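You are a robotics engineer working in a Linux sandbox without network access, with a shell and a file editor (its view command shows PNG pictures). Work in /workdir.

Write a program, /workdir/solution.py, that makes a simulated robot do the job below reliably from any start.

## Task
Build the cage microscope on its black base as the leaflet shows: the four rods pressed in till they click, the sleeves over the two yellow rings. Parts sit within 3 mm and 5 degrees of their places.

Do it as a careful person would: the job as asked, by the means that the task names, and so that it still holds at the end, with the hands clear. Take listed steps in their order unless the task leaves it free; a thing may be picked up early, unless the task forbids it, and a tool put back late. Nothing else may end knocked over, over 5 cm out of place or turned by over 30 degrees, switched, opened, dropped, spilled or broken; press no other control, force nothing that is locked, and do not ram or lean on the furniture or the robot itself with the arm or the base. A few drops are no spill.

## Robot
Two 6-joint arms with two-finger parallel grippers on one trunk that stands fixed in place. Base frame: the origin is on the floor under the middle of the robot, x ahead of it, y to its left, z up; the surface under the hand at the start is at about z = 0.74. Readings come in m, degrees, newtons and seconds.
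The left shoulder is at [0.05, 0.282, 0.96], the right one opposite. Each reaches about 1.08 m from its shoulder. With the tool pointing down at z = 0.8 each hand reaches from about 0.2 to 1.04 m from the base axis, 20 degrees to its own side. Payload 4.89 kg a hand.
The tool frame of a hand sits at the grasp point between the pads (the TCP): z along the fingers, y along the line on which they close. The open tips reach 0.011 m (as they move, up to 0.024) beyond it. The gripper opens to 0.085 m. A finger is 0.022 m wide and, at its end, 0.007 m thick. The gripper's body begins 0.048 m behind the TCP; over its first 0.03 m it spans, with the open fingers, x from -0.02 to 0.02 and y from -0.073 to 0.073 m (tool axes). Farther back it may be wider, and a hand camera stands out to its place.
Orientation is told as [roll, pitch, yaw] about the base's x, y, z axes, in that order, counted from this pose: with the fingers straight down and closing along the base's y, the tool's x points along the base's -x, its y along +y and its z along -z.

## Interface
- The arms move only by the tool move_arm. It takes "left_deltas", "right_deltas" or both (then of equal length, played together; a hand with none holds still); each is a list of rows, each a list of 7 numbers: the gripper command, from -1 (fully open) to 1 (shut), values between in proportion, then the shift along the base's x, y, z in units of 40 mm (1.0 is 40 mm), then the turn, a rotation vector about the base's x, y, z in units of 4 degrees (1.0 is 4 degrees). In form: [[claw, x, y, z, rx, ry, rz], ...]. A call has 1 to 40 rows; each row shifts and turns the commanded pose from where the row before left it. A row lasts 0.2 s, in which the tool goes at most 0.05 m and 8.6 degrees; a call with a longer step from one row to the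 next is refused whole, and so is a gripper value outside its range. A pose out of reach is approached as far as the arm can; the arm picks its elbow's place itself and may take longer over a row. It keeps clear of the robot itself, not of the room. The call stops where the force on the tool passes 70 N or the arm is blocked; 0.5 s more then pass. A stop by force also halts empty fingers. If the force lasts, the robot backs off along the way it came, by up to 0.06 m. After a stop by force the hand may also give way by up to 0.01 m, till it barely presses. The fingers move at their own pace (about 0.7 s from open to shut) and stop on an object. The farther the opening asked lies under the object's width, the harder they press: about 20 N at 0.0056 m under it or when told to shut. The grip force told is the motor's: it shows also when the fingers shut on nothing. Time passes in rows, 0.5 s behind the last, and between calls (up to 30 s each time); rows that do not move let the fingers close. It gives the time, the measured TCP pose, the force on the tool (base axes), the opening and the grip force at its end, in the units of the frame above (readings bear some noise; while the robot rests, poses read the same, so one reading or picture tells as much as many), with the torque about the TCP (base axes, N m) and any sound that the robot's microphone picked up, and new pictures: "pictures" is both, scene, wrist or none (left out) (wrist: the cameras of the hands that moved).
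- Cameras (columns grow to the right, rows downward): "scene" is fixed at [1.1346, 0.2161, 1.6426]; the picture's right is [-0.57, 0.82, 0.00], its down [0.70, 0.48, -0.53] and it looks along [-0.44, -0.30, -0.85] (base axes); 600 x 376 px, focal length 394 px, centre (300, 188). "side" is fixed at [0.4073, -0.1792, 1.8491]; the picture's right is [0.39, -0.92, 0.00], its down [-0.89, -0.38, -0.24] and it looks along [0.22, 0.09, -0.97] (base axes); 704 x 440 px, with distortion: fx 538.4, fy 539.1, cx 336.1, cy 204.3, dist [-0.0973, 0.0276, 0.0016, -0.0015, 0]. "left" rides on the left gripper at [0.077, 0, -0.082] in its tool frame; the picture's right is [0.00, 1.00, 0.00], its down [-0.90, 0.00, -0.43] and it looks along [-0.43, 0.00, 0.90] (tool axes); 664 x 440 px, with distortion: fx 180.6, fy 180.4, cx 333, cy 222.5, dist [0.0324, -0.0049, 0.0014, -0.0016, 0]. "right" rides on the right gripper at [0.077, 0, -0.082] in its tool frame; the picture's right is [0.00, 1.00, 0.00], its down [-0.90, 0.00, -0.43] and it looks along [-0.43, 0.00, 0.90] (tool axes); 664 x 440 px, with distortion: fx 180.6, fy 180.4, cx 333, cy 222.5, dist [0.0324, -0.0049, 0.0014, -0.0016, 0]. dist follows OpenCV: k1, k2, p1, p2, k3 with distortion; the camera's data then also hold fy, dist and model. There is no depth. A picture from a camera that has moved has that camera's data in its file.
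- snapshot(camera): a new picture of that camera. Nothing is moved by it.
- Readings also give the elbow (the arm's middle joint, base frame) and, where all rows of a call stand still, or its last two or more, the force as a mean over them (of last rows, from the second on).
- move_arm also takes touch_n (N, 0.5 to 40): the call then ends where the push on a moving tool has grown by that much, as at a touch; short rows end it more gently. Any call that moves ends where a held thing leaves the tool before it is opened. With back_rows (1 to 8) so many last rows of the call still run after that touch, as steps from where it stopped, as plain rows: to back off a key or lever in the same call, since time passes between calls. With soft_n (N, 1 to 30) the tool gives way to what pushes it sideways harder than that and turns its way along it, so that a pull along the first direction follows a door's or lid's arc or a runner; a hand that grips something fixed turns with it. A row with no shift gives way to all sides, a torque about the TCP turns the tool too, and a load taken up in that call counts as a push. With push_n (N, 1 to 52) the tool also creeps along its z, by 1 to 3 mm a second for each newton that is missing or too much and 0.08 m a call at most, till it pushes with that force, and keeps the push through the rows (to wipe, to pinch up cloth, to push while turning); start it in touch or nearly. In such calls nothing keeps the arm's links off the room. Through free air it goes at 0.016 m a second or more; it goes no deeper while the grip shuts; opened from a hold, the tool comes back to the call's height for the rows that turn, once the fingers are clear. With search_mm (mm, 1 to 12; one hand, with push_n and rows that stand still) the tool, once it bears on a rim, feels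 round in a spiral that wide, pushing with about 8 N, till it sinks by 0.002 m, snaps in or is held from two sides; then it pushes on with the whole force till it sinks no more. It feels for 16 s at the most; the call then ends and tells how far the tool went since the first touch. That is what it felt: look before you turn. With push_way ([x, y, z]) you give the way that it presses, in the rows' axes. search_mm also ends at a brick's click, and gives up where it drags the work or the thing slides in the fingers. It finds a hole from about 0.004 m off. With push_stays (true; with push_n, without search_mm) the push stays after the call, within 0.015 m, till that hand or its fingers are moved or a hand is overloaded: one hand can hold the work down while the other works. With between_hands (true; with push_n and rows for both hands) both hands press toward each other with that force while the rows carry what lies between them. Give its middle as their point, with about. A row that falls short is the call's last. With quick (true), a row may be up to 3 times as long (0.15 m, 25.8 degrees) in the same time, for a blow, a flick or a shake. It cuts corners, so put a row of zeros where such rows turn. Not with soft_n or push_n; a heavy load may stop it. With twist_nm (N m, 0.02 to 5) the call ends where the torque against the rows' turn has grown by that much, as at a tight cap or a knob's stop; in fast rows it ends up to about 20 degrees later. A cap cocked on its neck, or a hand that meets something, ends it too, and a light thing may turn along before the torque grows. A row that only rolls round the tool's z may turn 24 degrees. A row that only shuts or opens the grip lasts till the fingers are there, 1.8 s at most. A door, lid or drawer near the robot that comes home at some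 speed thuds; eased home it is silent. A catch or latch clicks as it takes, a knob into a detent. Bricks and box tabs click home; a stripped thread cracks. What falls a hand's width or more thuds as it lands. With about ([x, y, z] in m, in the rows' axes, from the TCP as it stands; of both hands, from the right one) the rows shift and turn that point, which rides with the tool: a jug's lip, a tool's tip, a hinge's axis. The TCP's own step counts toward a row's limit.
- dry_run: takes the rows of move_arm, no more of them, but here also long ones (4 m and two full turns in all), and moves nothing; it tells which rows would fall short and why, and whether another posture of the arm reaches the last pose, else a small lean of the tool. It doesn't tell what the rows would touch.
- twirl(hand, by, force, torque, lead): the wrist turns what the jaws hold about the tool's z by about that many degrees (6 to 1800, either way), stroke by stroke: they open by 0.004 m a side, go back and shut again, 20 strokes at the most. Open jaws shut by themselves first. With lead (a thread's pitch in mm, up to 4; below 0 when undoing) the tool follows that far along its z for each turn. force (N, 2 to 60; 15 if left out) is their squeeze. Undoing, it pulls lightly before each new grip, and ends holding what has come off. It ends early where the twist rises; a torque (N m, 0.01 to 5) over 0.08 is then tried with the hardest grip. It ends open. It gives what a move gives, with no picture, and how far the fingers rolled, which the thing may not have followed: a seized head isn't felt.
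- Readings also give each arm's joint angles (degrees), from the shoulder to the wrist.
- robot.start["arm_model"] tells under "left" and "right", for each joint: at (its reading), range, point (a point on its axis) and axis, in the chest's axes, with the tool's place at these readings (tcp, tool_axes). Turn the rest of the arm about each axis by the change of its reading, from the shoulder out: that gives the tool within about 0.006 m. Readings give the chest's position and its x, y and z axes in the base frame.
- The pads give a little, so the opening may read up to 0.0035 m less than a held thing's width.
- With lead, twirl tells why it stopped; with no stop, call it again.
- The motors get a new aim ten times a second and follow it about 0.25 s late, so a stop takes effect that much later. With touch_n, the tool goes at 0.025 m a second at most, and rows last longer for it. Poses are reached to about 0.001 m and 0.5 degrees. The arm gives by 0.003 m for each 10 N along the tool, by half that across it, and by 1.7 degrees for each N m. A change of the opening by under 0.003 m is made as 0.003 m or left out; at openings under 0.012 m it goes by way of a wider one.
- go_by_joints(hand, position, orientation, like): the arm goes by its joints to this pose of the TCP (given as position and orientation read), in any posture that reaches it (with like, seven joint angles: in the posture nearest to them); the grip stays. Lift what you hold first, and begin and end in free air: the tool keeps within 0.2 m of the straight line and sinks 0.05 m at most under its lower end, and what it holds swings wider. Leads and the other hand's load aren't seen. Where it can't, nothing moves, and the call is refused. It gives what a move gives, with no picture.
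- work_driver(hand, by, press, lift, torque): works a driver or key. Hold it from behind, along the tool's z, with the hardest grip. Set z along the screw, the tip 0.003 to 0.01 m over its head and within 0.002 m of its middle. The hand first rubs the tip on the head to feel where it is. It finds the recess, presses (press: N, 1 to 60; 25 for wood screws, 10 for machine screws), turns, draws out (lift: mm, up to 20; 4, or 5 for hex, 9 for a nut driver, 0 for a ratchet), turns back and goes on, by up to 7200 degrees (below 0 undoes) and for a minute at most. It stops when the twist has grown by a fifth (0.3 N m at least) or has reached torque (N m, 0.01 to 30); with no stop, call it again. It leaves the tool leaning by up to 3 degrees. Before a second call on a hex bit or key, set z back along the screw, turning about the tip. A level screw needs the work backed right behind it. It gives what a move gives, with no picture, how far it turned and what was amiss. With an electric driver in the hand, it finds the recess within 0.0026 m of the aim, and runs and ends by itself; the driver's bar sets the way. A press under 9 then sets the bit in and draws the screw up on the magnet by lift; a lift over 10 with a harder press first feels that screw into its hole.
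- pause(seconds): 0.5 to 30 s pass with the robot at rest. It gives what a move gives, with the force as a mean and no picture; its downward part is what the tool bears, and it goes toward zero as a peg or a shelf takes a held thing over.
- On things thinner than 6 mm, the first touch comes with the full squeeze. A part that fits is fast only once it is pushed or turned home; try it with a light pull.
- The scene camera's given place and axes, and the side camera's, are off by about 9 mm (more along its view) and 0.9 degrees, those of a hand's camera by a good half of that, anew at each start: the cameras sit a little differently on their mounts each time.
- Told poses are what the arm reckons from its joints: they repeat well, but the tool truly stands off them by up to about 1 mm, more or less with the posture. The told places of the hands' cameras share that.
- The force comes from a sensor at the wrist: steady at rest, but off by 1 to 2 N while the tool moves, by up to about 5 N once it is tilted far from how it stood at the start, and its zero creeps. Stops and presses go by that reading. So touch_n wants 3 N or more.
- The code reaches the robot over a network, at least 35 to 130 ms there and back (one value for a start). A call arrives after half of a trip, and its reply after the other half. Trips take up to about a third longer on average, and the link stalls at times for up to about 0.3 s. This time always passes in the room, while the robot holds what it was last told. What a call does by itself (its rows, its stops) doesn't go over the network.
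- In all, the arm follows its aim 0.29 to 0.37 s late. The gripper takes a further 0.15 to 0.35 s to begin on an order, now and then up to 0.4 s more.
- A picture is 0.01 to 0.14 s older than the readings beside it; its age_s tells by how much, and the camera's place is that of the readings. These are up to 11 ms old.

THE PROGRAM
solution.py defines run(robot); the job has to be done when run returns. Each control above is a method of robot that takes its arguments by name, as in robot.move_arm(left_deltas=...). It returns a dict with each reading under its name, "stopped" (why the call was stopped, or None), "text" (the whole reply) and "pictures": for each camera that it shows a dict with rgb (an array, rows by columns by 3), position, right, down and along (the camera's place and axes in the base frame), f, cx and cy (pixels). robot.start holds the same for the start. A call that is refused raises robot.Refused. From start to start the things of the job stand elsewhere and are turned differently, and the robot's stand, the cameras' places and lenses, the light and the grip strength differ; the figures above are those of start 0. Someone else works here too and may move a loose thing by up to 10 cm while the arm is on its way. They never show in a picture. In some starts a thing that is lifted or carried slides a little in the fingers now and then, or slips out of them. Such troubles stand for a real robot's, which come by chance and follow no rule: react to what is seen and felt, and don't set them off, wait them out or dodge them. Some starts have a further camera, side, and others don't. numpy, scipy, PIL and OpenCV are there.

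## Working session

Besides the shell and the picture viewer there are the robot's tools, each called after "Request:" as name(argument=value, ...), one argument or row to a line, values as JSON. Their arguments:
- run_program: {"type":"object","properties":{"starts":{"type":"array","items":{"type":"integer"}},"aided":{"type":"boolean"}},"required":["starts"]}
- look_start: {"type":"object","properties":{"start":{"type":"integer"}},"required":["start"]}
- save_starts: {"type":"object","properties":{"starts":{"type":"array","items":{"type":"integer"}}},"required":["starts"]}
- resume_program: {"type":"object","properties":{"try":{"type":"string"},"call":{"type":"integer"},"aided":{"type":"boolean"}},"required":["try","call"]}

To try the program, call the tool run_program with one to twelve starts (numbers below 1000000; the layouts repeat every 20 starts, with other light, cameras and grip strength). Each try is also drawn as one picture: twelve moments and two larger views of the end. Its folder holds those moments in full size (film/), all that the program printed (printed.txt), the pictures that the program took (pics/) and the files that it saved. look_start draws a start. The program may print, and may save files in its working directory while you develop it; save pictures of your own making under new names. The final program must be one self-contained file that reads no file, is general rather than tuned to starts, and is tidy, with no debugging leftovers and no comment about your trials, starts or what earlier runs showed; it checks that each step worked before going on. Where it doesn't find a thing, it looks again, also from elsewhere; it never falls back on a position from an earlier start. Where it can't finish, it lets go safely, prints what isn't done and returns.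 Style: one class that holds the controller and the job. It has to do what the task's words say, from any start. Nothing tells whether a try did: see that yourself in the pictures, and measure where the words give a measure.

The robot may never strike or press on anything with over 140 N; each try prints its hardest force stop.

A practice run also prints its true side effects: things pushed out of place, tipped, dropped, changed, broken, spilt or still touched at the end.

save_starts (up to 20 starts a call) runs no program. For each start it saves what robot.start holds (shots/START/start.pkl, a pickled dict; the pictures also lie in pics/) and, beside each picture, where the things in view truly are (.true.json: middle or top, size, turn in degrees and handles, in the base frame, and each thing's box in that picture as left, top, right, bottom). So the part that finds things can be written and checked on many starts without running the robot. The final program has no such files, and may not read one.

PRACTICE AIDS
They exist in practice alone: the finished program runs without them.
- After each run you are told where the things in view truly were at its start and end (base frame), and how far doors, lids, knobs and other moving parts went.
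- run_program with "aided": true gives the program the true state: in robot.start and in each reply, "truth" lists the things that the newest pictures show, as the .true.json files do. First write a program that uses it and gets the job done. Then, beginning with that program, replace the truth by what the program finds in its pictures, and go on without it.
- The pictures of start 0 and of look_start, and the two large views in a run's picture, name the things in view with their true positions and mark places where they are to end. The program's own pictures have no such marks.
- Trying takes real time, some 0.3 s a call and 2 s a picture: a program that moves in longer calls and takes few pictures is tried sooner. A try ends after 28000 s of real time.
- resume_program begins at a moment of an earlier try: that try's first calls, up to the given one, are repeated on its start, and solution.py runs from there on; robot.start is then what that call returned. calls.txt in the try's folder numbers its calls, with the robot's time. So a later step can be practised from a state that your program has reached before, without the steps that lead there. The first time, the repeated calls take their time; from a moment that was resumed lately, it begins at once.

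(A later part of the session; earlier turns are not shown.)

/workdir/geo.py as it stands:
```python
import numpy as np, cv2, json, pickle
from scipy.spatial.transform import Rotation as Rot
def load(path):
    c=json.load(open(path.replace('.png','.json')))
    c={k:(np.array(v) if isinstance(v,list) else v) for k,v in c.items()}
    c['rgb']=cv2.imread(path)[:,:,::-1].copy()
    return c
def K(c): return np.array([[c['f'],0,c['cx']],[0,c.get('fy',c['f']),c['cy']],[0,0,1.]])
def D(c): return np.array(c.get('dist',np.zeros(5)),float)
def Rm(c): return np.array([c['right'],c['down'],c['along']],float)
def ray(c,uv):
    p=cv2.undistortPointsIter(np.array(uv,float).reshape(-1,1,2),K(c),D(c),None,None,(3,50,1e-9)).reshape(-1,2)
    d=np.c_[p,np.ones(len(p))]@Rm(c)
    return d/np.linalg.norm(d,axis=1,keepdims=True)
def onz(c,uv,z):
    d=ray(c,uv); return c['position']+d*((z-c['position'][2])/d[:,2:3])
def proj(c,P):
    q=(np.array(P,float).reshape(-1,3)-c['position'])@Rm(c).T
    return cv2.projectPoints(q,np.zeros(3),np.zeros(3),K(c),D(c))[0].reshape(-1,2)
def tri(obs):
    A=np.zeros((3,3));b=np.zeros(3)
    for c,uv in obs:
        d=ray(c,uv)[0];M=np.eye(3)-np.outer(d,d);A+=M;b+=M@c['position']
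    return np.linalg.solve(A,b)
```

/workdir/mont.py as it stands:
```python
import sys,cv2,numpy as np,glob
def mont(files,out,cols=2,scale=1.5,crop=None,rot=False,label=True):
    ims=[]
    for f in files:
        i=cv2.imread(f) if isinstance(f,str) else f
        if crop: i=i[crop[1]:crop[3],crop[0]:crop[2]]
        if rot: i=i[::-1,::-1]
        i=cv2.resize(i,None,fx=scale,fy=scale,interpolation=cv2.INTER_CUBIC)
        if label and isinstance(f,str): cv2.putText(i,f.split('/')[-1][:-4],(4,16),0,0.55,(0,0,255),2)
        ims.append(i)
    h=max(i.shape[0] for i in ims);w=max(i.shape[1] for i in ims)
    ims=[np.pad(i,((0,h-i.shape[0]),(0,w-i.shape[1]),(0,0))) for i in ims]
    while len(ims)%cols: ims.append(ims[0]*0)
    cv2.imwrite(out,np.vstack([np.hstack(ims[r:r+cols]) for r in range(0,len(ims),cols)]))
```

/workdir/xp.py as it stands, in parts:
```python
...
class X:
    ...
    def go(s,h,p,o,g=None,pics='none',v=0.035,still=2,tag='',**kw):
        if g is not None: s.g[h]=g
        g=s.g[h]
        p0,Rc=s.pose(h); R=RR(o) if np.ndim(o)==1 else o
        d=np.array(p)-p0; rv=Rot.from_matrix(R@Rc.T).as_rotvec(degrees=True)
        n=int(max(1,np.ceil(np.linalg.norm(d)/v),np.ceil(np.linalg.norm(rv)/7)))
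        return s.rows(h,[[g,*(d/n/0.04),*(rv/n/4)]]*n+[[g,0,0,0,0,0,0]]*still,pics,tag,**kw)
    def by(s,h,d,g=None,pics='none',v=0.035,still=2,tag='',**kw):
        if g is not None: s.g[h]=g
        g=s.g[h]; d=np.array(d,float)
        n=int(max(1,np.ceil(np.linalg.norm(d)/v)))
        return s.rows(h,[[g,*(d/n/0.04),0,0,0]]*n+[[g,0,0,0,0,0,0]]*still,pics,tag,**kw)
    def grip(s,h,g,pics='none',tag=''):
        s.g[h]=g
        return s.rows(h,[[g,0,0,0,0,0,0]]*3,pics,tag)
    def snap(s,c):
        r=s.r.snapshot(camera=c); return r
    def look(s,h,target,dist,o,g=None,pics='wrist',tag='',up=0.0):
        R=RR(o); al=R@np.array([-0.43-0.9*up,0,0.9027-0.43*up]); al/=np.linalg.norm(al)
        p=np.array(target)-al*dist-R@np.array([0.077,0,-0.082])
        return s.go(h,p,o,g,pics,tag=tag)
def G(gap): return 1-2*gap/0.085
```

View /workdir/v/a.png

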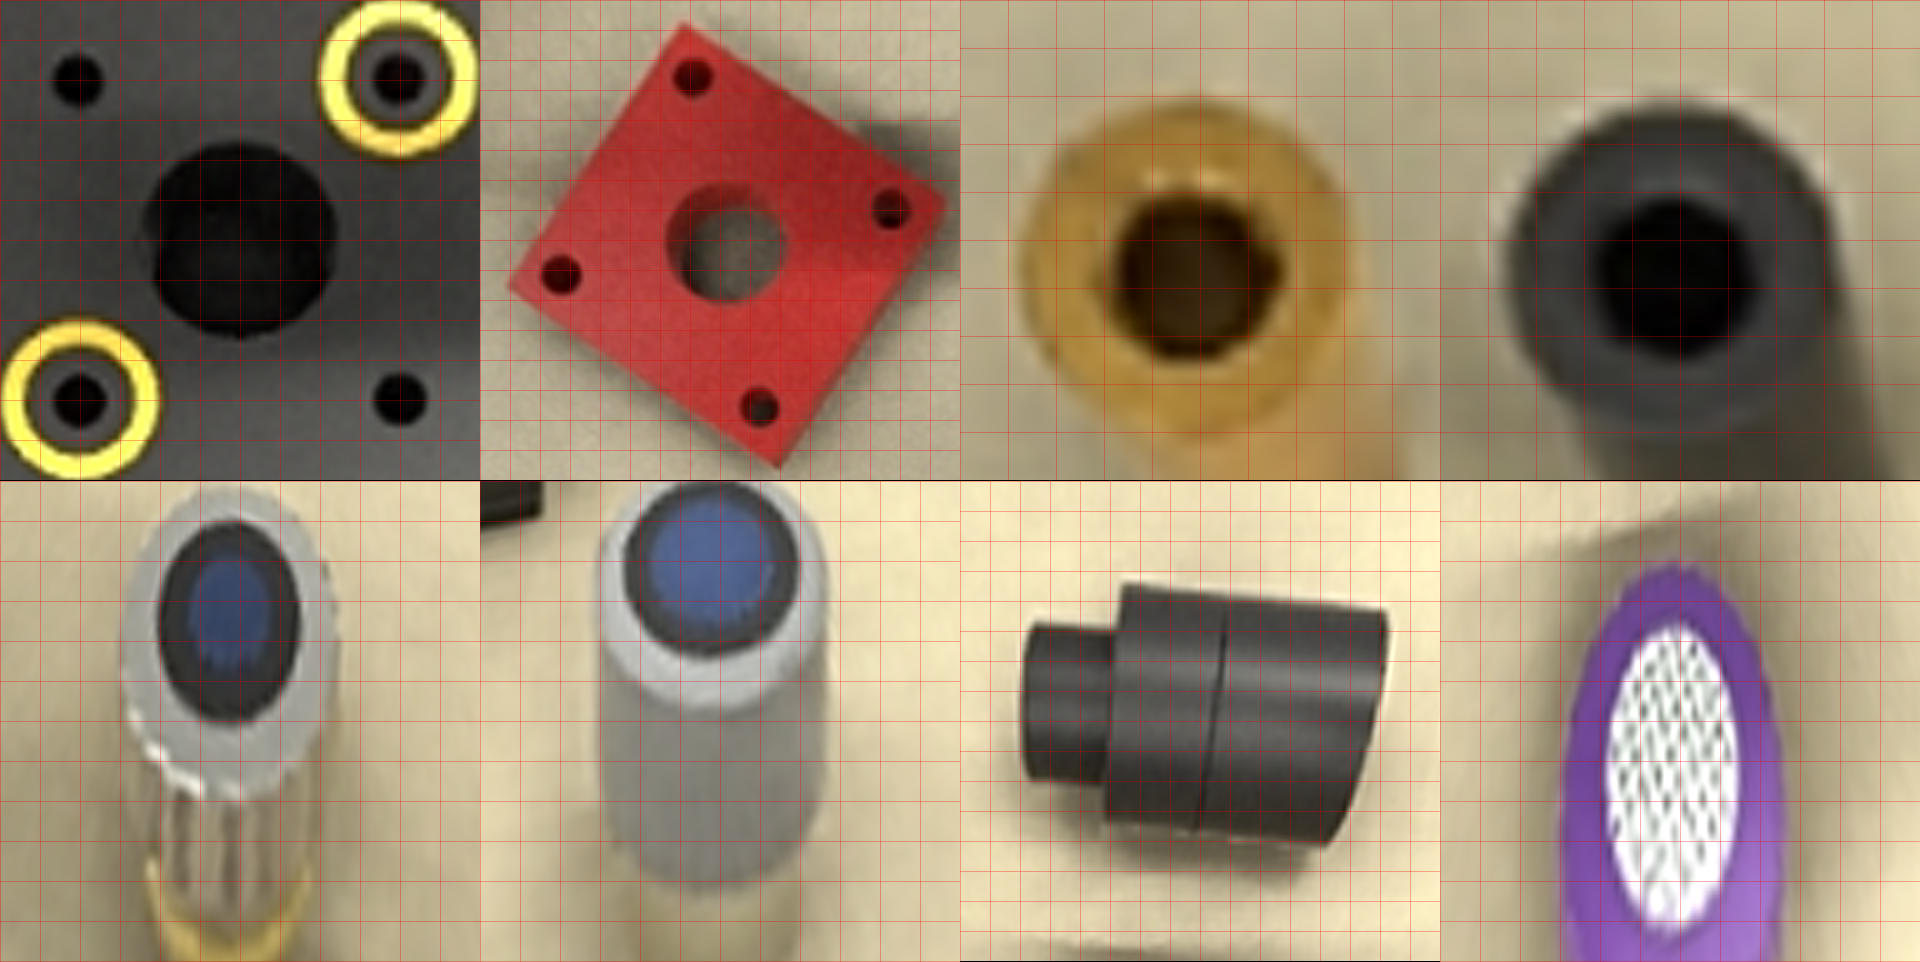

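View /workdir/v/b.png

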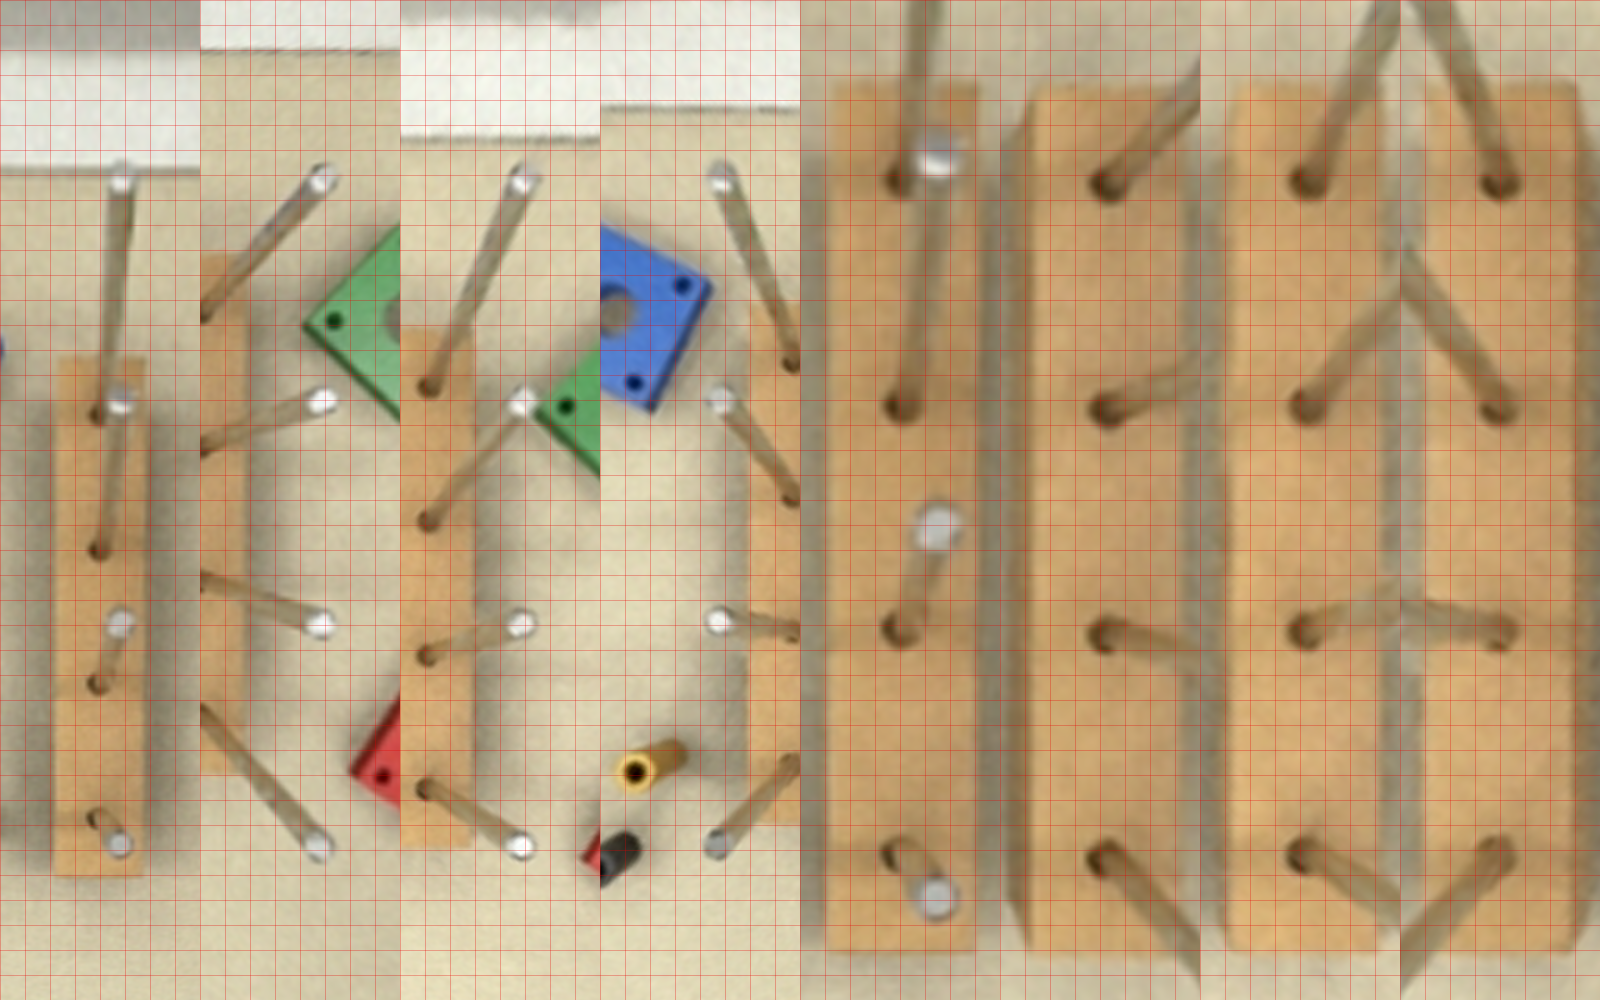

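```bash
cd /workdir; cat > fb.py <<'EOF'
from geo import *
np.set_printoptions(precision=3,suppress=True,linewidth=200)
def ortho(c,z,x0,x1,y0,y1,s):
    X,Y=np.meshgrid(np.arange(x0,x1,s),np.arange(y0,y1,s),indexing='ij')
    uv=proj(c,np.stack([X,Y,X*0+z],-1).reshape(-1,3)).reshape(*X.shape,2).astype(np.float32)
    return cv2.remap(c['rgb'],uv[...,0],uv[...,1],cv2.INTER_LINEAR)
ims=[]
for s in range(20):
    out=[]
    for cam in ('right','left','side'):
        c=load(f'shots/{s}/pics/000_{cam}.png')
        o=ortho(c,0.76,0.4,1.0,-0.4,0.3,0.002).astype(np.float32)
        Y=np.minimum(o[...,0],o[...,1])
        best=(-1,)
        for yaw in range(-20,21,2):
            g=(np.arange(71)-35)*2.; X,Z=np.meshgrid(g,g,indexing='ij'); a=np.radians(yaw)
            u,v=X*np.cos(a)+Z*np.sin(a),-X*np.sin(a)+Z*np.cos(a)
            T=((abs(u)>55)|(abs(v)>55))*0.5
            for sg in(1,-1): T=T+(abs(np.hypot(u-20*sg,v+20*sg)-8.3)<1.8)
            r=cv2.matchTemplate(Y,cv2.GaussianBlur(T.astype(np.float32),(0,0),0.8),cv2.TM_CCOEFF_NORMED)
            i,j=np.unravel_index(r.argmax(),r.shape)
            if r.max()>best[0]: best=(r.max(),0.4+(i+35)*0.002,-0.4+(j+35)*0.002,yaw)
        out.append(best)
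    print(s,*[np.array(b) for b in out])
    b=out[2]
    ims.append(ortho(load(f'shots/{s}/pics/000_side.png'),0.76,b[1]-0.26,b[1]+0.24,b[2]-0.5,b[2]+0.5,0.002)[::-1,::-1,::-1])
from mont import mont
mont([i[:250,:500] for i in ims],'v/a.png',4,1)
EOF
python3 fb.py
```

```text
0 [ 0.72   0.764 -0.124  0.   ] [ 0.644  0.764 -0.126  0.   ] [ 0.862  0.772 -0.12   0.   ]
1 [ 0.785  0.662 -0.176  0.   ] [ 0.766  0.654 -0.16   0.   ] [ 0.82   0.67  -0.166  0.   ]
2 [ 0.767  0.616 -0.174  0.   ] [ 0.696  0.616 -0.166  0.   ] [ 0.863  0.622 -0.174  0.   ]
3 [ 0.801  0.62  -0.122  0.   ] [ 0.689  0.612 -0.106  0.   ] [ 0.761  0.622 -0.124  0.   ]
4 [ 0.793  0.716 -0.03   0.   ] [ 0.66   0.706 -0.02   0.   ] [ 0.821  0.718 -0.016  0.   ]
5 [ 0.715  0.612 -0.122  0.   ] [ 0.675  0.61  -0.124  0.   ] [ 0.833  0.63  -0.126  0.   ]
6 [ 0.671  0.76  -0.174  0.   ] [ 0.659  0.766 -0.182  0.   ] [ 0.799  0.76  -0.18   0.   ]
7 [ 0.58   0.764 -0.174  6.   ] [ 0.674  0.758 -0.17  -2.   ] [ 0.854  0.744 -0.172  0.   ]
8 [ 0.734  0.724 -0.032  0.   ] [ 0.76   0.704 -0.01   0.   ] [ 0.827  0.726 -0.026  0.   ]
9 [ 0.674  0.61  -0.01   0.   ] [ 0.694  0.614 -0.034  0.   ] [ 0.83   0.622 -0.024  0.   ]
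10 [ 0.877  0.662 -0.174  0.   ] [ 0.676  0.656 -0.156  0.   ] [ 0.819  0.65  -0.176  0.   ]
11 [0.629 0.606 0.042 0.   ] [0.77  0.602 0.032 0.   ] [0.593 0.584 0.062 0.   ]
12 [ 0.673  0.718 -0.068  0.   ] [ 0.72   0.704 -0.086  0.   ] [ 0.816  0.73  -0.072  0.   ]
13 [ 0.665  0.608 -0.022  0.   ] [ 0.77  0.61 -0.01  0.  ] [ 0.8    0.618 -0.018  0.   ]
14 [ 0.608  0.662 -0.034  0.   ] [ 0.635  0.662 -0.014  0.   ] [ 0.749  0.672 -0.024  0.   ]
15 [ 0.622  0.614 -0.074  0.   ] [  0.48    0.578   0.228 -20.   ] [ 0.675  0.624 -0.07   0.   ]
16 [ 0.845  0.614 -0.024  0.   ] [ 0.633  0.616 -0.002 -2.   ] [ 0.754  0.622 -0.022  0.   ]
17 [ 0.583  0.752 -0.028  0.   ] [ 0.611  0.75  -0.014  0.   ] [ 0.85   0.758 -0.002  0.   ]
18 [ 0.746  0.61  -0.02   0.   ] [ 0.647  0.614 -0.012  0.   ] [ 0.83   0.612 -0.018  0.   ]
19 [ 0.646  0.662 -0.066  0.   ] [ 0.633  0.664 -0.052  0.   ] [ 0.754  0.664 -0.066  0.   ]
```

View /workdir/v/a.png

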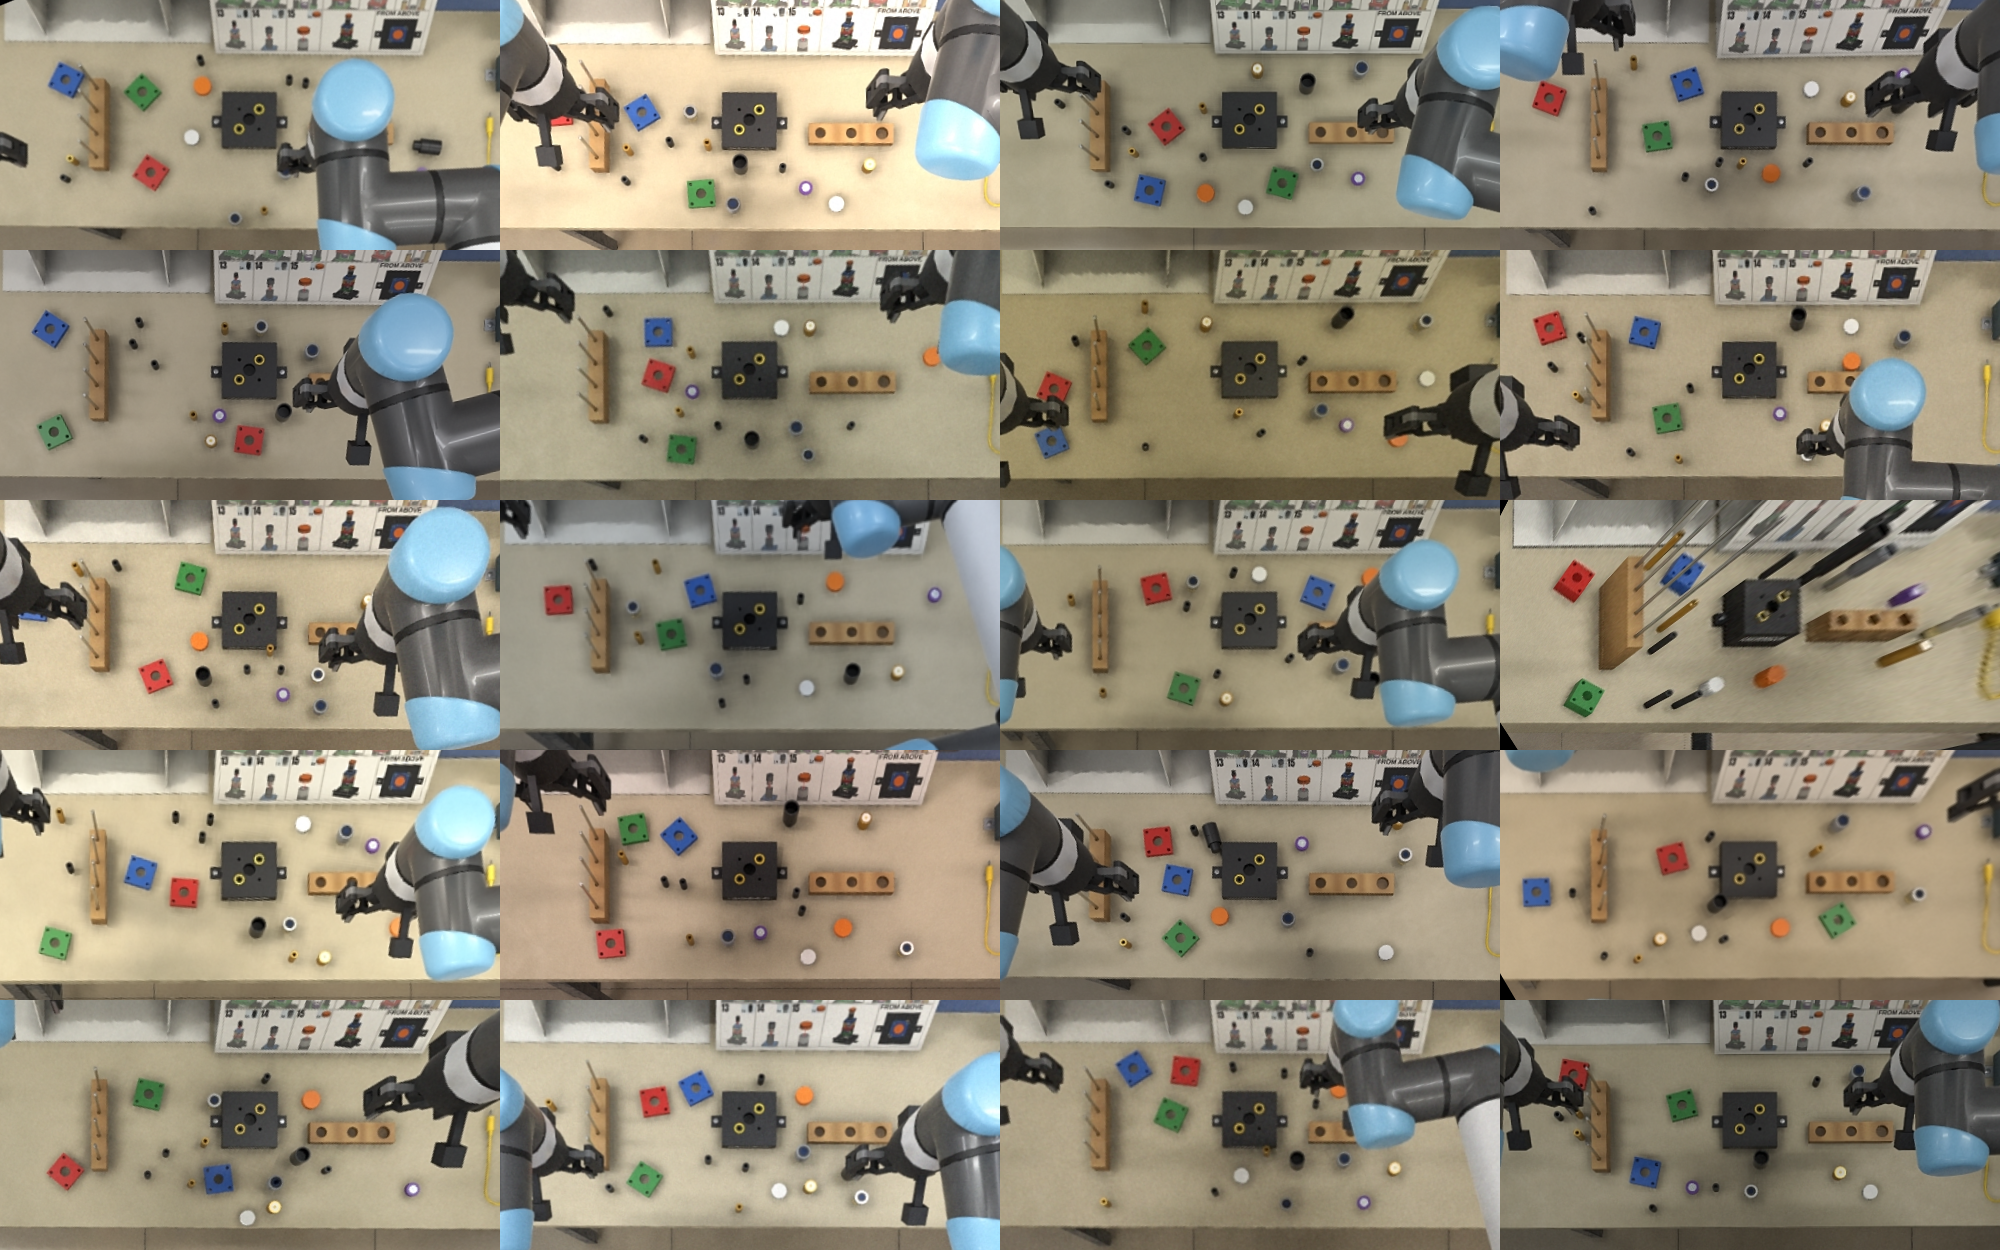

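```bash
cd /workdir; cat >> xp.py <<'EOF'
def tip(gap): return 0.011+np.sqrt(0.0575**2-(0.037-(0.085-gap)/2)**2)-0.044
EOF
cat > solution.py <<'EOF'
import sys; sys.path.insert(0,'/workdir')
from xp import *
def run(robot):
    x=X(robot)
    B=np.array([0.611,-0.018,0.76])
    x.go('left',[0.50,0.40,1.05],[0,0,0])
    for h in ('right','left'):
        x.go(h,[0.58,-0.02,1.0],[0,0,0])
        for d,o in (([0,0,0.09],[0,0,0]),([0,0.1,0.13],[0,0,0]),([0,-0.1,0.13],[0,0,0]),([0.08,0,0.1],[0,0,0]),([0,0.02,0.09],[0,0,90]),([0,0.0,0.09],[0,15,45]),([0,-0.0,0.09],[0,15,-45]),([0,-0.02,0.09],[0,0,-90]),([-0.02,0,0.1],[0,-20,0])):
            x.go(h,B+d,o,pics='wrist')
        x.go(h,[0.58,-0.02,1.0],[0,0,0])
        if h=='right': x.go(h,[0.50,-0.4,1.05],[0,0,0])
    for o,d in (([0,0,0],0.22),([0,0,-90],0.22),([0,0,-45],0.22),([0,0,60],0.22)):
        x.look('left',B+[-0.01,0.3,0.07],d,o,up=-0.2)
    x.go('left',[0.50,0.15,1.05],[0,0,0])
    x.go('left',[0.50,0.06,1.02],[0,-65,-90])
    h='right'
    x.go(h,[0.55,-0.30,0.80],[0,0,0],g=1)
    for k in range(3): x.by(h,[0.0003,0,0],tag='small')
    for k in range(3): x.by(h,[0,0.0002,0],tag='small')
    for k in range(2): x.by(h,[0,0,0],tag='zero')
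    x.by(h,[0,0,-0.05],v=0.002,touch_n=3,still=0,tag='touch')
    x.by(h,[0,0,0],still=3)
    x.by(h,[0,0,-0.001],still=3)
    x.by(h,[0,0,-0.001],still=3)
    x.by(h,[0,0,0.1])
    for name,p,d,zt in (('obj',(0.453,-0.330),0.027,0.768),('tube',(0.718,-0.101),0.03,0.785),('cover',(0.501,-0.209),0.036,0.745),('diff',(0.443,-0.139),0.031,0.745),('cell',(0.490,-0.042),0.027,0.751),('eye',(0.475,0.023),0.029,0.772),('lamp',(0.714,-0.252),0.024,0.758)):
        z=zt+tip(d)
        x.go(h,[*p,0.92],[0,0,0],g=G(d+0.012))
        x.go(h,[*p,z+0.04],[0,0,0],pics='wrist')
        x.go(h,[*p,z],[0,0,0],pics='wrist')
        x.grip(h,1,tag=name)
        x.go(h,[*p,0.92],[0,0,0],pics='wrist')
        x.go(h,[0.50,0.03,1.02],[0,0,0])
        x.go(h,[0.50,0.03,1.015],[0,0,0]); 
        x.go(h,[0.50,0.0,1.015],[0,0,90]); x.snap('left')
        x.go(h,[0.50,0.0,1.07],[0,0,90]); x.snap('left')
        x.go(h,[*p,0.92],[0,0,0])
        x.go(h,[*p,z+0.0003],[0,0,0],v=0.025)
        x.grip(h,G(d+0.012))
        x.go(h,[*p,0.92],[0,0,0])
EOF
sed -i "s/x.go('left',\[0.50,0.06,1.02\],\[0,-65,-90\])/x.go('left',[0.50,0.07,1.04],[0,-65,-90])/; s/        x.go(h,\[0.50,0.03,1.02\],\[0,0,0\])/        x.go(h,[0.50,-0.06,1.0],[0,0,90])/; /x.go(h,\[0.50,0.03,1.015\]/d" solution.py
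```

```text
(no output)
```

Request:
run_program(
  starts=[13],
  aided=true,
)

```text
start 13: the program ran to its end; ended at 287 s after 142 calls; force stops 0; side effects: none; picture: runs/004_start13/film.png
truly, at the start (base frame, m): lamp puck middle [0.714, -0.252, 0.753], turned 116.0 degrees; opal diffuser middle [0.443, -0.139, 0.745], turned -21.0 degrees; short cage sleeve middle [0.57, -0.114, 0.752], turned 134.0 degrees; short cage sleeve middle [0.534, -0.126, 0.752], turned 160.0 degrees; green cage plate middle [0.702, 0.215, 0.745], turned -170.0 degrees; short cage sleeve middle [0.592, 0.15, 0.752], turned 150.0 degrees; short cage sleeve middle [0.588, 0.113, 0.752], turned -60.0 degrees; red cage plate middle [0.47, 0.261, 0.745], turned 95.0 degrees; long cage sleeve middle [0.639, 0.232, 0.757], turned 72.0 degrees; long cage sleeve middle [0.474, 0.099, 0.757], turned -3.0 degrees; blue cage plate middle [0.688, 0.122, 0.745], turned 42.0 degrees; specimen cell middle [0.49, -0.042, 0.747], turned -21.0 degrees; cage objective middle [0.453, -0.33, 0.756], turned -78.0 degrees; draw tube middle [0.718, -0.101, 0.767], turned -170.0 degrees; cage eyepiece middle [0.475, 0.023, 0.76], turned -170.0 degrees; eyepiece cover middle [0.501, -0.209, 0.746], turned -7.0 degrees
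truly, at the end (base frame, m): lamp puck middle [0.706, -0.183, 0.753], turned 118.0 degrees; opal diffuser middle [0.443, -0.138, 0.745], turned -22.0 degrees; short cage sleeve middle [0.57, -0.114, 0.752], turned 134.0 degrees; short cage sleeve middle [0.534, -0.126, 0.752], turned 160.0 degrees; green cage plate middle [0.702, 0.215, 0.745], turned -170.0 degrees; short cage sleeve middle [0.592, 0.15, 0.752], turned 150.0 degrees; short cage sleeve middle [0.588, 0.113, 0.752], turned -60.0 degrees; red cage plate middle [0.47, 0.261, 0.745], turned 95.0 degrees; long cage sleeve middle [0.639, 0.232, 0.757], turned 72.0 degrees; long cage sleeve middle [0.474, 0.099, 0.757], turned -3.0 degrees; blue cage plate middle [0.688, 0.122, 0.745], turned 42.0 degrees; specimen cell middle [0.49, -0.042, 0.747], turned -21.0 degrees; cage objective middle [0.453, -0.329, 0.756], turned -78.0 degrees; draw tube middle [0.718, -0.102, 0.767], turned -170.0 degrees; cage eyepiece middle [0.475, 0.023, 0.76], turned -170.0 degrees; eyepiece cover middle [0.501, -0.209, 0.746], turned -8.0 degrees
, 0.0009, 1.0151] [0.4, 0.0, 89.8] F [0.37, 0.56, -0.38] T [0.03, 0.04, -0.02] gap 0.0 grip 22.7 None []
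112  t=252.1 right [0.5004, -0.0008, 1.0698] [-0.2, 0.0, 90.3] F [0.08, 0.01, -0.42] T [-0.03, 0.1, 0.0] gap 0.0 grip 22.4 None []
113  t=255.8 right [0.4745, 0.0233, 0.9205] [-0.3, -0.1, -0.2] F [0.54, -0.13, -0.18] T [-0.02, 0.11, 0.01] gap 0.0 grip 22.8 None []
114  t=257.1 right [0.4745, 0.0222, 0.8616] [-0.2, -0.1, -0.2] F [0.1, -0.3, -0.6] T [0.08, 0.04, 0.0] gap 0.0 grip 22.8 None ['right hand out of reach, approached as far as the arm can: row 3 (row 3: the arm would meet the other arm; short by 0.016 m and 0.0 degrees)']
115  t=259.0 right [0.4745, 0.0222, 0.8617] [-0.2, -0.1, -0.2] F [-0.08, -0.12, -0.43] T [0.07, 0.02, 0.0] gap 0.0409 grip 0.0 None []
116  t=260.5 right [0.4753, 0.0231, 0.9196] [0.2, -0.2, -0.2] F [0.03, -0.29, -0.68] T [0.0, 0.06, 0.0] gap 0.0409 grip 0.0 None []
117  t=263.7 right [0.7139, -0.2522, 0.9197] [-0.1, 0.2, 0.3] F [0.26, 0.19, -0.52] T [-0.08, 0.03, -0.02] gap 0.036 grip 0.0 None []
118  t=265.5 right [0.7142, -0.2511, 0.8227] [0.2, 0.0, -0.1] F [0.56, 0.03, -0.61] T [-0.01, 0.06, -0.02] gap 0.036 grip 0.1 None []
119  t=267.0 right [0.7135, -0.252, 0.7818] [-0.3, 0.1, 0.0] F [0.27, 0.03, -0.25] T [-0.05, 0.02, 0.01] gap 0.036 grip 0.1 None []
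120 lamp t=268.9 right [0.7135, -0.2521, 0.7818] [-0.3, 0.1, 0.0] F [0.01, 0.11, -0.02] T [-0.03, 0.01, 0.0] gap 0.0 grip 22.3 None []
121  t=270.7 right [0.7137, -0.2524, 0.9196] [0.2, -0.2, 0.0] F [0.04, 0.25, -0.28] T [-0.03, 0.08, -0.03] gap 0.0 grip 22.3 None []
122  t=274.4 right [0.5006, -0.0598, 1.0004] [0.1, 0.3, 90.0] F [-0.15, 0.38, -0.61] T [-0.06, 0.02, -0.03] gap 0.0 grip 22.3 None []
123  t=275.9 right [0.5, -0.0001, 1.0151] [0.0, -0.1, 90.0] F [0.15, 0.25, -0.21] T [0.04, 0.01, -0.01] gap 0.0 grip 22.7 None []
124  t=277.4 right [0.4998, 0.0001, 1.0701] [0.0, -0.1, 90.0] F [-0.23, 0.19, -0.31] T [-0.03, 0.0, -0.03] gap 0.0 grip 22.1 None []
125  t=281.2 right [0.7149, -0.252, 0.9205] [0.0, 0.3, -0.1] F [0.21, 0.32, -0.35] T [-0.06, -0.06, -0.01] gap 0.0 grip 22.5 None []
126  t=283.5 right [0.7137, -0.2527, 0.782] [-0.2, 0.0, 0.0] F [0.05, 0.28, -0.34] T [-0.04, 0.0, -0.01] gap 0.0 grip 22.9 None []
127  t=285.3 right [0.7137, -0.2527, 0.782] [-0.2, 0.0, 0.0] F [-0.01, 0.41, -0.2] T [-0.03, 0.0, 0.0] gap 0.036 grip 0.0 None []
128  t=287.2 right [0.7139, -0.2511, 0.9204] [-0.2, 0.0, 0.0] F [-0.16, 0.08, -0.25] T [0.0, 0.04, -0.01] gap 0.036 grip 0.1 None []
```

```bash
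cd /workdir; sed -n '30,44p' runs/004_start13/printed.txt | cut -c1-220;  grep -E "^[0-9]+ [a-z]+ t=|out of" runs/004_start13/printed.txt | tail -n +7 | cut -c1-260; ls runs/004_start13/pics/*left.png | xargs -n1 basename | tr '\n' ' '; python3 -c "
from mont import *
f=sorted(glob.glob('runs/004_start13/pics/*left.png'))
mont(f[-14:-4:2]+f[-13:-4:2],'v/b.png',5,3,(272,160,394,300),rot=True)
"
```

```text
30  t=85.6 left [0.5006, 0.0706, 1.0405] [0.5, -65.1, -90.1] F [-0.49, 1.83, -0.62] T [-0.23, 0.0, 0.01] gap 0.0851 grip 0.1 None []
31  t=88.2 right [0.5503, -0.2999, 0.8001] [0.0, 0.3, 0.0] F [0.58, 0.68, -0.39] T [-0.11, 0.04, 0.0] gap 0.0 grip 21.9 None []
32 small t=89.5 right [0.5502, -0.2998, 0.8001] [0.0, 0.3, 0.0] F [0.19, 0.46, -0.09] T [-0.04, 0.03, 0.0] gap 0.0 grip 21.5 None []
33 small t=90.8 right [0.5514, -0.3006, 0.8001] [0.0, 0.3, 0.0] F [-0.04, 0.28, -0.28] T [-0.07, 0.02, -0.01] gap 0.0 grip 23.0 None []
34 small t=92.1 right [0.5514, -0.3006, 0.8001] [0.0, 0.3, 0.0] F [-0.12, 0.35, -0.32] T [-0.06, 0.01, -0.01] gap 0.0 grip 22.3 None []
35 small t=93.3 right [0.5515, -0.2995, 0.7999] [0.0, 0.3, 0.0] F [0.01, 0.4, -0.22] T [-0.01, 0.0, -0.01] gap 0.0 grip 21.9 None []
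36 small t=94.7 right [0.5515, -0.2995, 0.7999] [0.0, 0.3, 0.0] F [-0.03, 0.35, -0.24] T [-0.02, 0.0, 0.0] gap 0.0 grip 22.3 None []
37 small t=96.0 right [0.5515, -0.2995, 0.7999] [0.0, 0.3, 0.0] F [-0.05, 0.34, -0.23] T [-0.02, -0.01, 0.0] gap 0.0 grip 22.7 None []
38 zero t=97.3 right [0.5515, -0.2995, 0.7999] [0.0, 0.3, 0.0] F [-0.04, 0.37, -0.25] T [-0.06, -0.01, -0.01] gap 0.0 grip 22.5 None []
39 zero t=98.6 right [0.5515, -0.2995, 0.7999] [0.0, 0.3, 0.0] F [-0.04, 0.36, -0.23] T [-0.04, 0.02, -0.01] gap 0.0 grip 22.4 None []
40 touch t=103.2 right [0.5516, -0.2991, 0.764] [0.0, 0.3, 0.0] F [-0.1, 0.2, 0.2] T [-0.03, 0.02, 0.0] gap 0.0 grip 21.7 stopped in row 20 (right hand): the force on the tool changed by as much as was asked; the command
41  t=104.8 right [0.5516, -0.2991, 0.764] [0.0, 0.3, 0.0] F [-0.07, 0.29, 0.38] T [-0.05, 0.0, 0.01] gap 0.0 grip 22.5 None []
42  t=106.3 right [0.5516, -0.2991, 0.764] [0.0, 0.2, 0.0] F [-0.73, 0.23, 2.86] T [-0.04, 0.05, -0.01] gap 0.0 grip 22.3 None []
43  t=107.8 right [0.5516, -0.2991, 0.7639] [0.0, 0.2, 0.0] F [-1.38, 0.14, 5.46] T [-0.07, 0.02, 0.0] gap 0.0 grip 22.3 None []
44  t=109.5 right [0.5513, -0.2991, 0.8621] [0.0, 0.0, 0.0] F [-0.2, 0.28, -0.05] T [0.01, 0.03, -0.03] gap 0.0 grip 22.2 None []
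38 zero t=97.3 right [0.5515, -0.2995, 0.7999] [0.0, 0.3, 0.0] F [-0.04, 0.37, -0.25] T [-0.06, -0.01, -0.01] gap 0.0 grip 22.5 None []
39 zero t=98.6 right [0.5515, -0.2995, 0.7999] [0.0, 0.3, 0.0] F [-0.04, 0.36, -0.23] T [-0.04, 0.02, -0.01] gap 0.0 grip 22.4 None []
40 touch t=103.2 right [0.5516, -0.2991, 0.764] [0.0, 0.3, 0.0] F [-0.1, 0.2, 0.2] T [-0.03, 0.02, 0.0] gap 0.0 grip 21.7 stopped in row 20 (right hand): the force on the tool changed by as much as was asked; the commanded pose now lies on the row's line, as f
48 obj t=116.2 right [0.4534, -0.3307, 0.7924] [0.0, 0.0, 0.0] F [-0.05, 0.04, 0.13] T [0.02, 0.02, -0.02] gap 0.0262 grip 27.6 None []
60 tube t=143.2 right [0.7182, -0.1008, 0.8084] [0.4, -0.1, 0.0] F [0.27, -0.06, 0.19] T [0.02, 0.02, 0.0] gap 0.0297 grip 27.9 None []
72 cover t=168.7 right [0.5014, -0.2091, 0.7684] [0.1, -0.1, 0.0] F [0.06, 0.66, 0.1] T [-0.1, 0.01, -0.02] gap 0.0353 grip 27.9 None []
84 diff t=194.2 right [0.443, -0.1385, 0.7685] [-0.4, 0.0, 0.5] F [0.23, 0.22, 0.2] T [-0.03, 0.07, 0.0] gap 0.0304 grip 28.0 None []
96 cell t=219.7 right [0.4902, -0.0426, 0.7758] [0.0, 0.1, 0.0] F [0.04, 0.1, 0.13] T [0.0, 0.04, 0.0] gap 0.0269 grip 28.4 None []
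106  t=241.2 right [0.475, 0.0222, 0.8615] [0.2, 0.0, -0.1] F [0.6, 0.4, -0.4] T [-0.05, 0.08, 0.01] gap 0.0395 grip 0.0 None ['right hand out of reach, approached as far as the arm can: row 3 (row 3: the arm would meet the other arm; short by 0.026 m and 0.0 
107  t=242.0 right [0.475, 0.0222, 0.8617] [0.2, 0.0, -0.1] F [0.3, 0.4, -0.2] T [-0.05, 0.05, 0.01] gap 0.0395 grip 0.0 None ['right hand out of reach, approached as far as the arm can: row 1 (row 1: the arm would meet the other arm; short by 0.033 m and 0.0 
108 eye t=243.9 right [0.475, 0.0222, 0.8617] [0.2, 0.0, -0.1] F [0.39, 0.26, -0.32] T [-0.08, 0.07, 0.02] gap 0.0 grip 23.0 None []
114  t=257.1 right [0.4745, 0.0222, 0.8616] [-0.2, -0.1, -0.2] F [0.1, -0.3, -0.6] T [0.08, 0.04, 0.0] gap 0.0 grip 22.8 None ['right hand out of reach, approached as far as the arm can: row 3 (row 3: the arm would meet the other arm; short by 0.016 m and 0.0 
120 lamp t=268.9 right [0.7135, -0.2521, 0.7818] [-0.3, 0.1, 0.0] F [0.01, 0.11, -0.02] T [-0.03, 0.01, 0.0] gap 0.0 grip 22.3 None []
000_left.png 021_left.png 022_left.png 023_left.png 025_left.png 026_left.png 028_left.png 029_left.png 031_left.png 032_left.png 035_left.png 036_left.png 038_left.png 039_left.png 071_left.png 073_left.png 088_left.png 090_left.png 105_left.png 107_left.png 121_left.png 123_left.png 137_left.png 139_left.png 153_left.png 155_left.png 169_left.png 171_left.png 
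```

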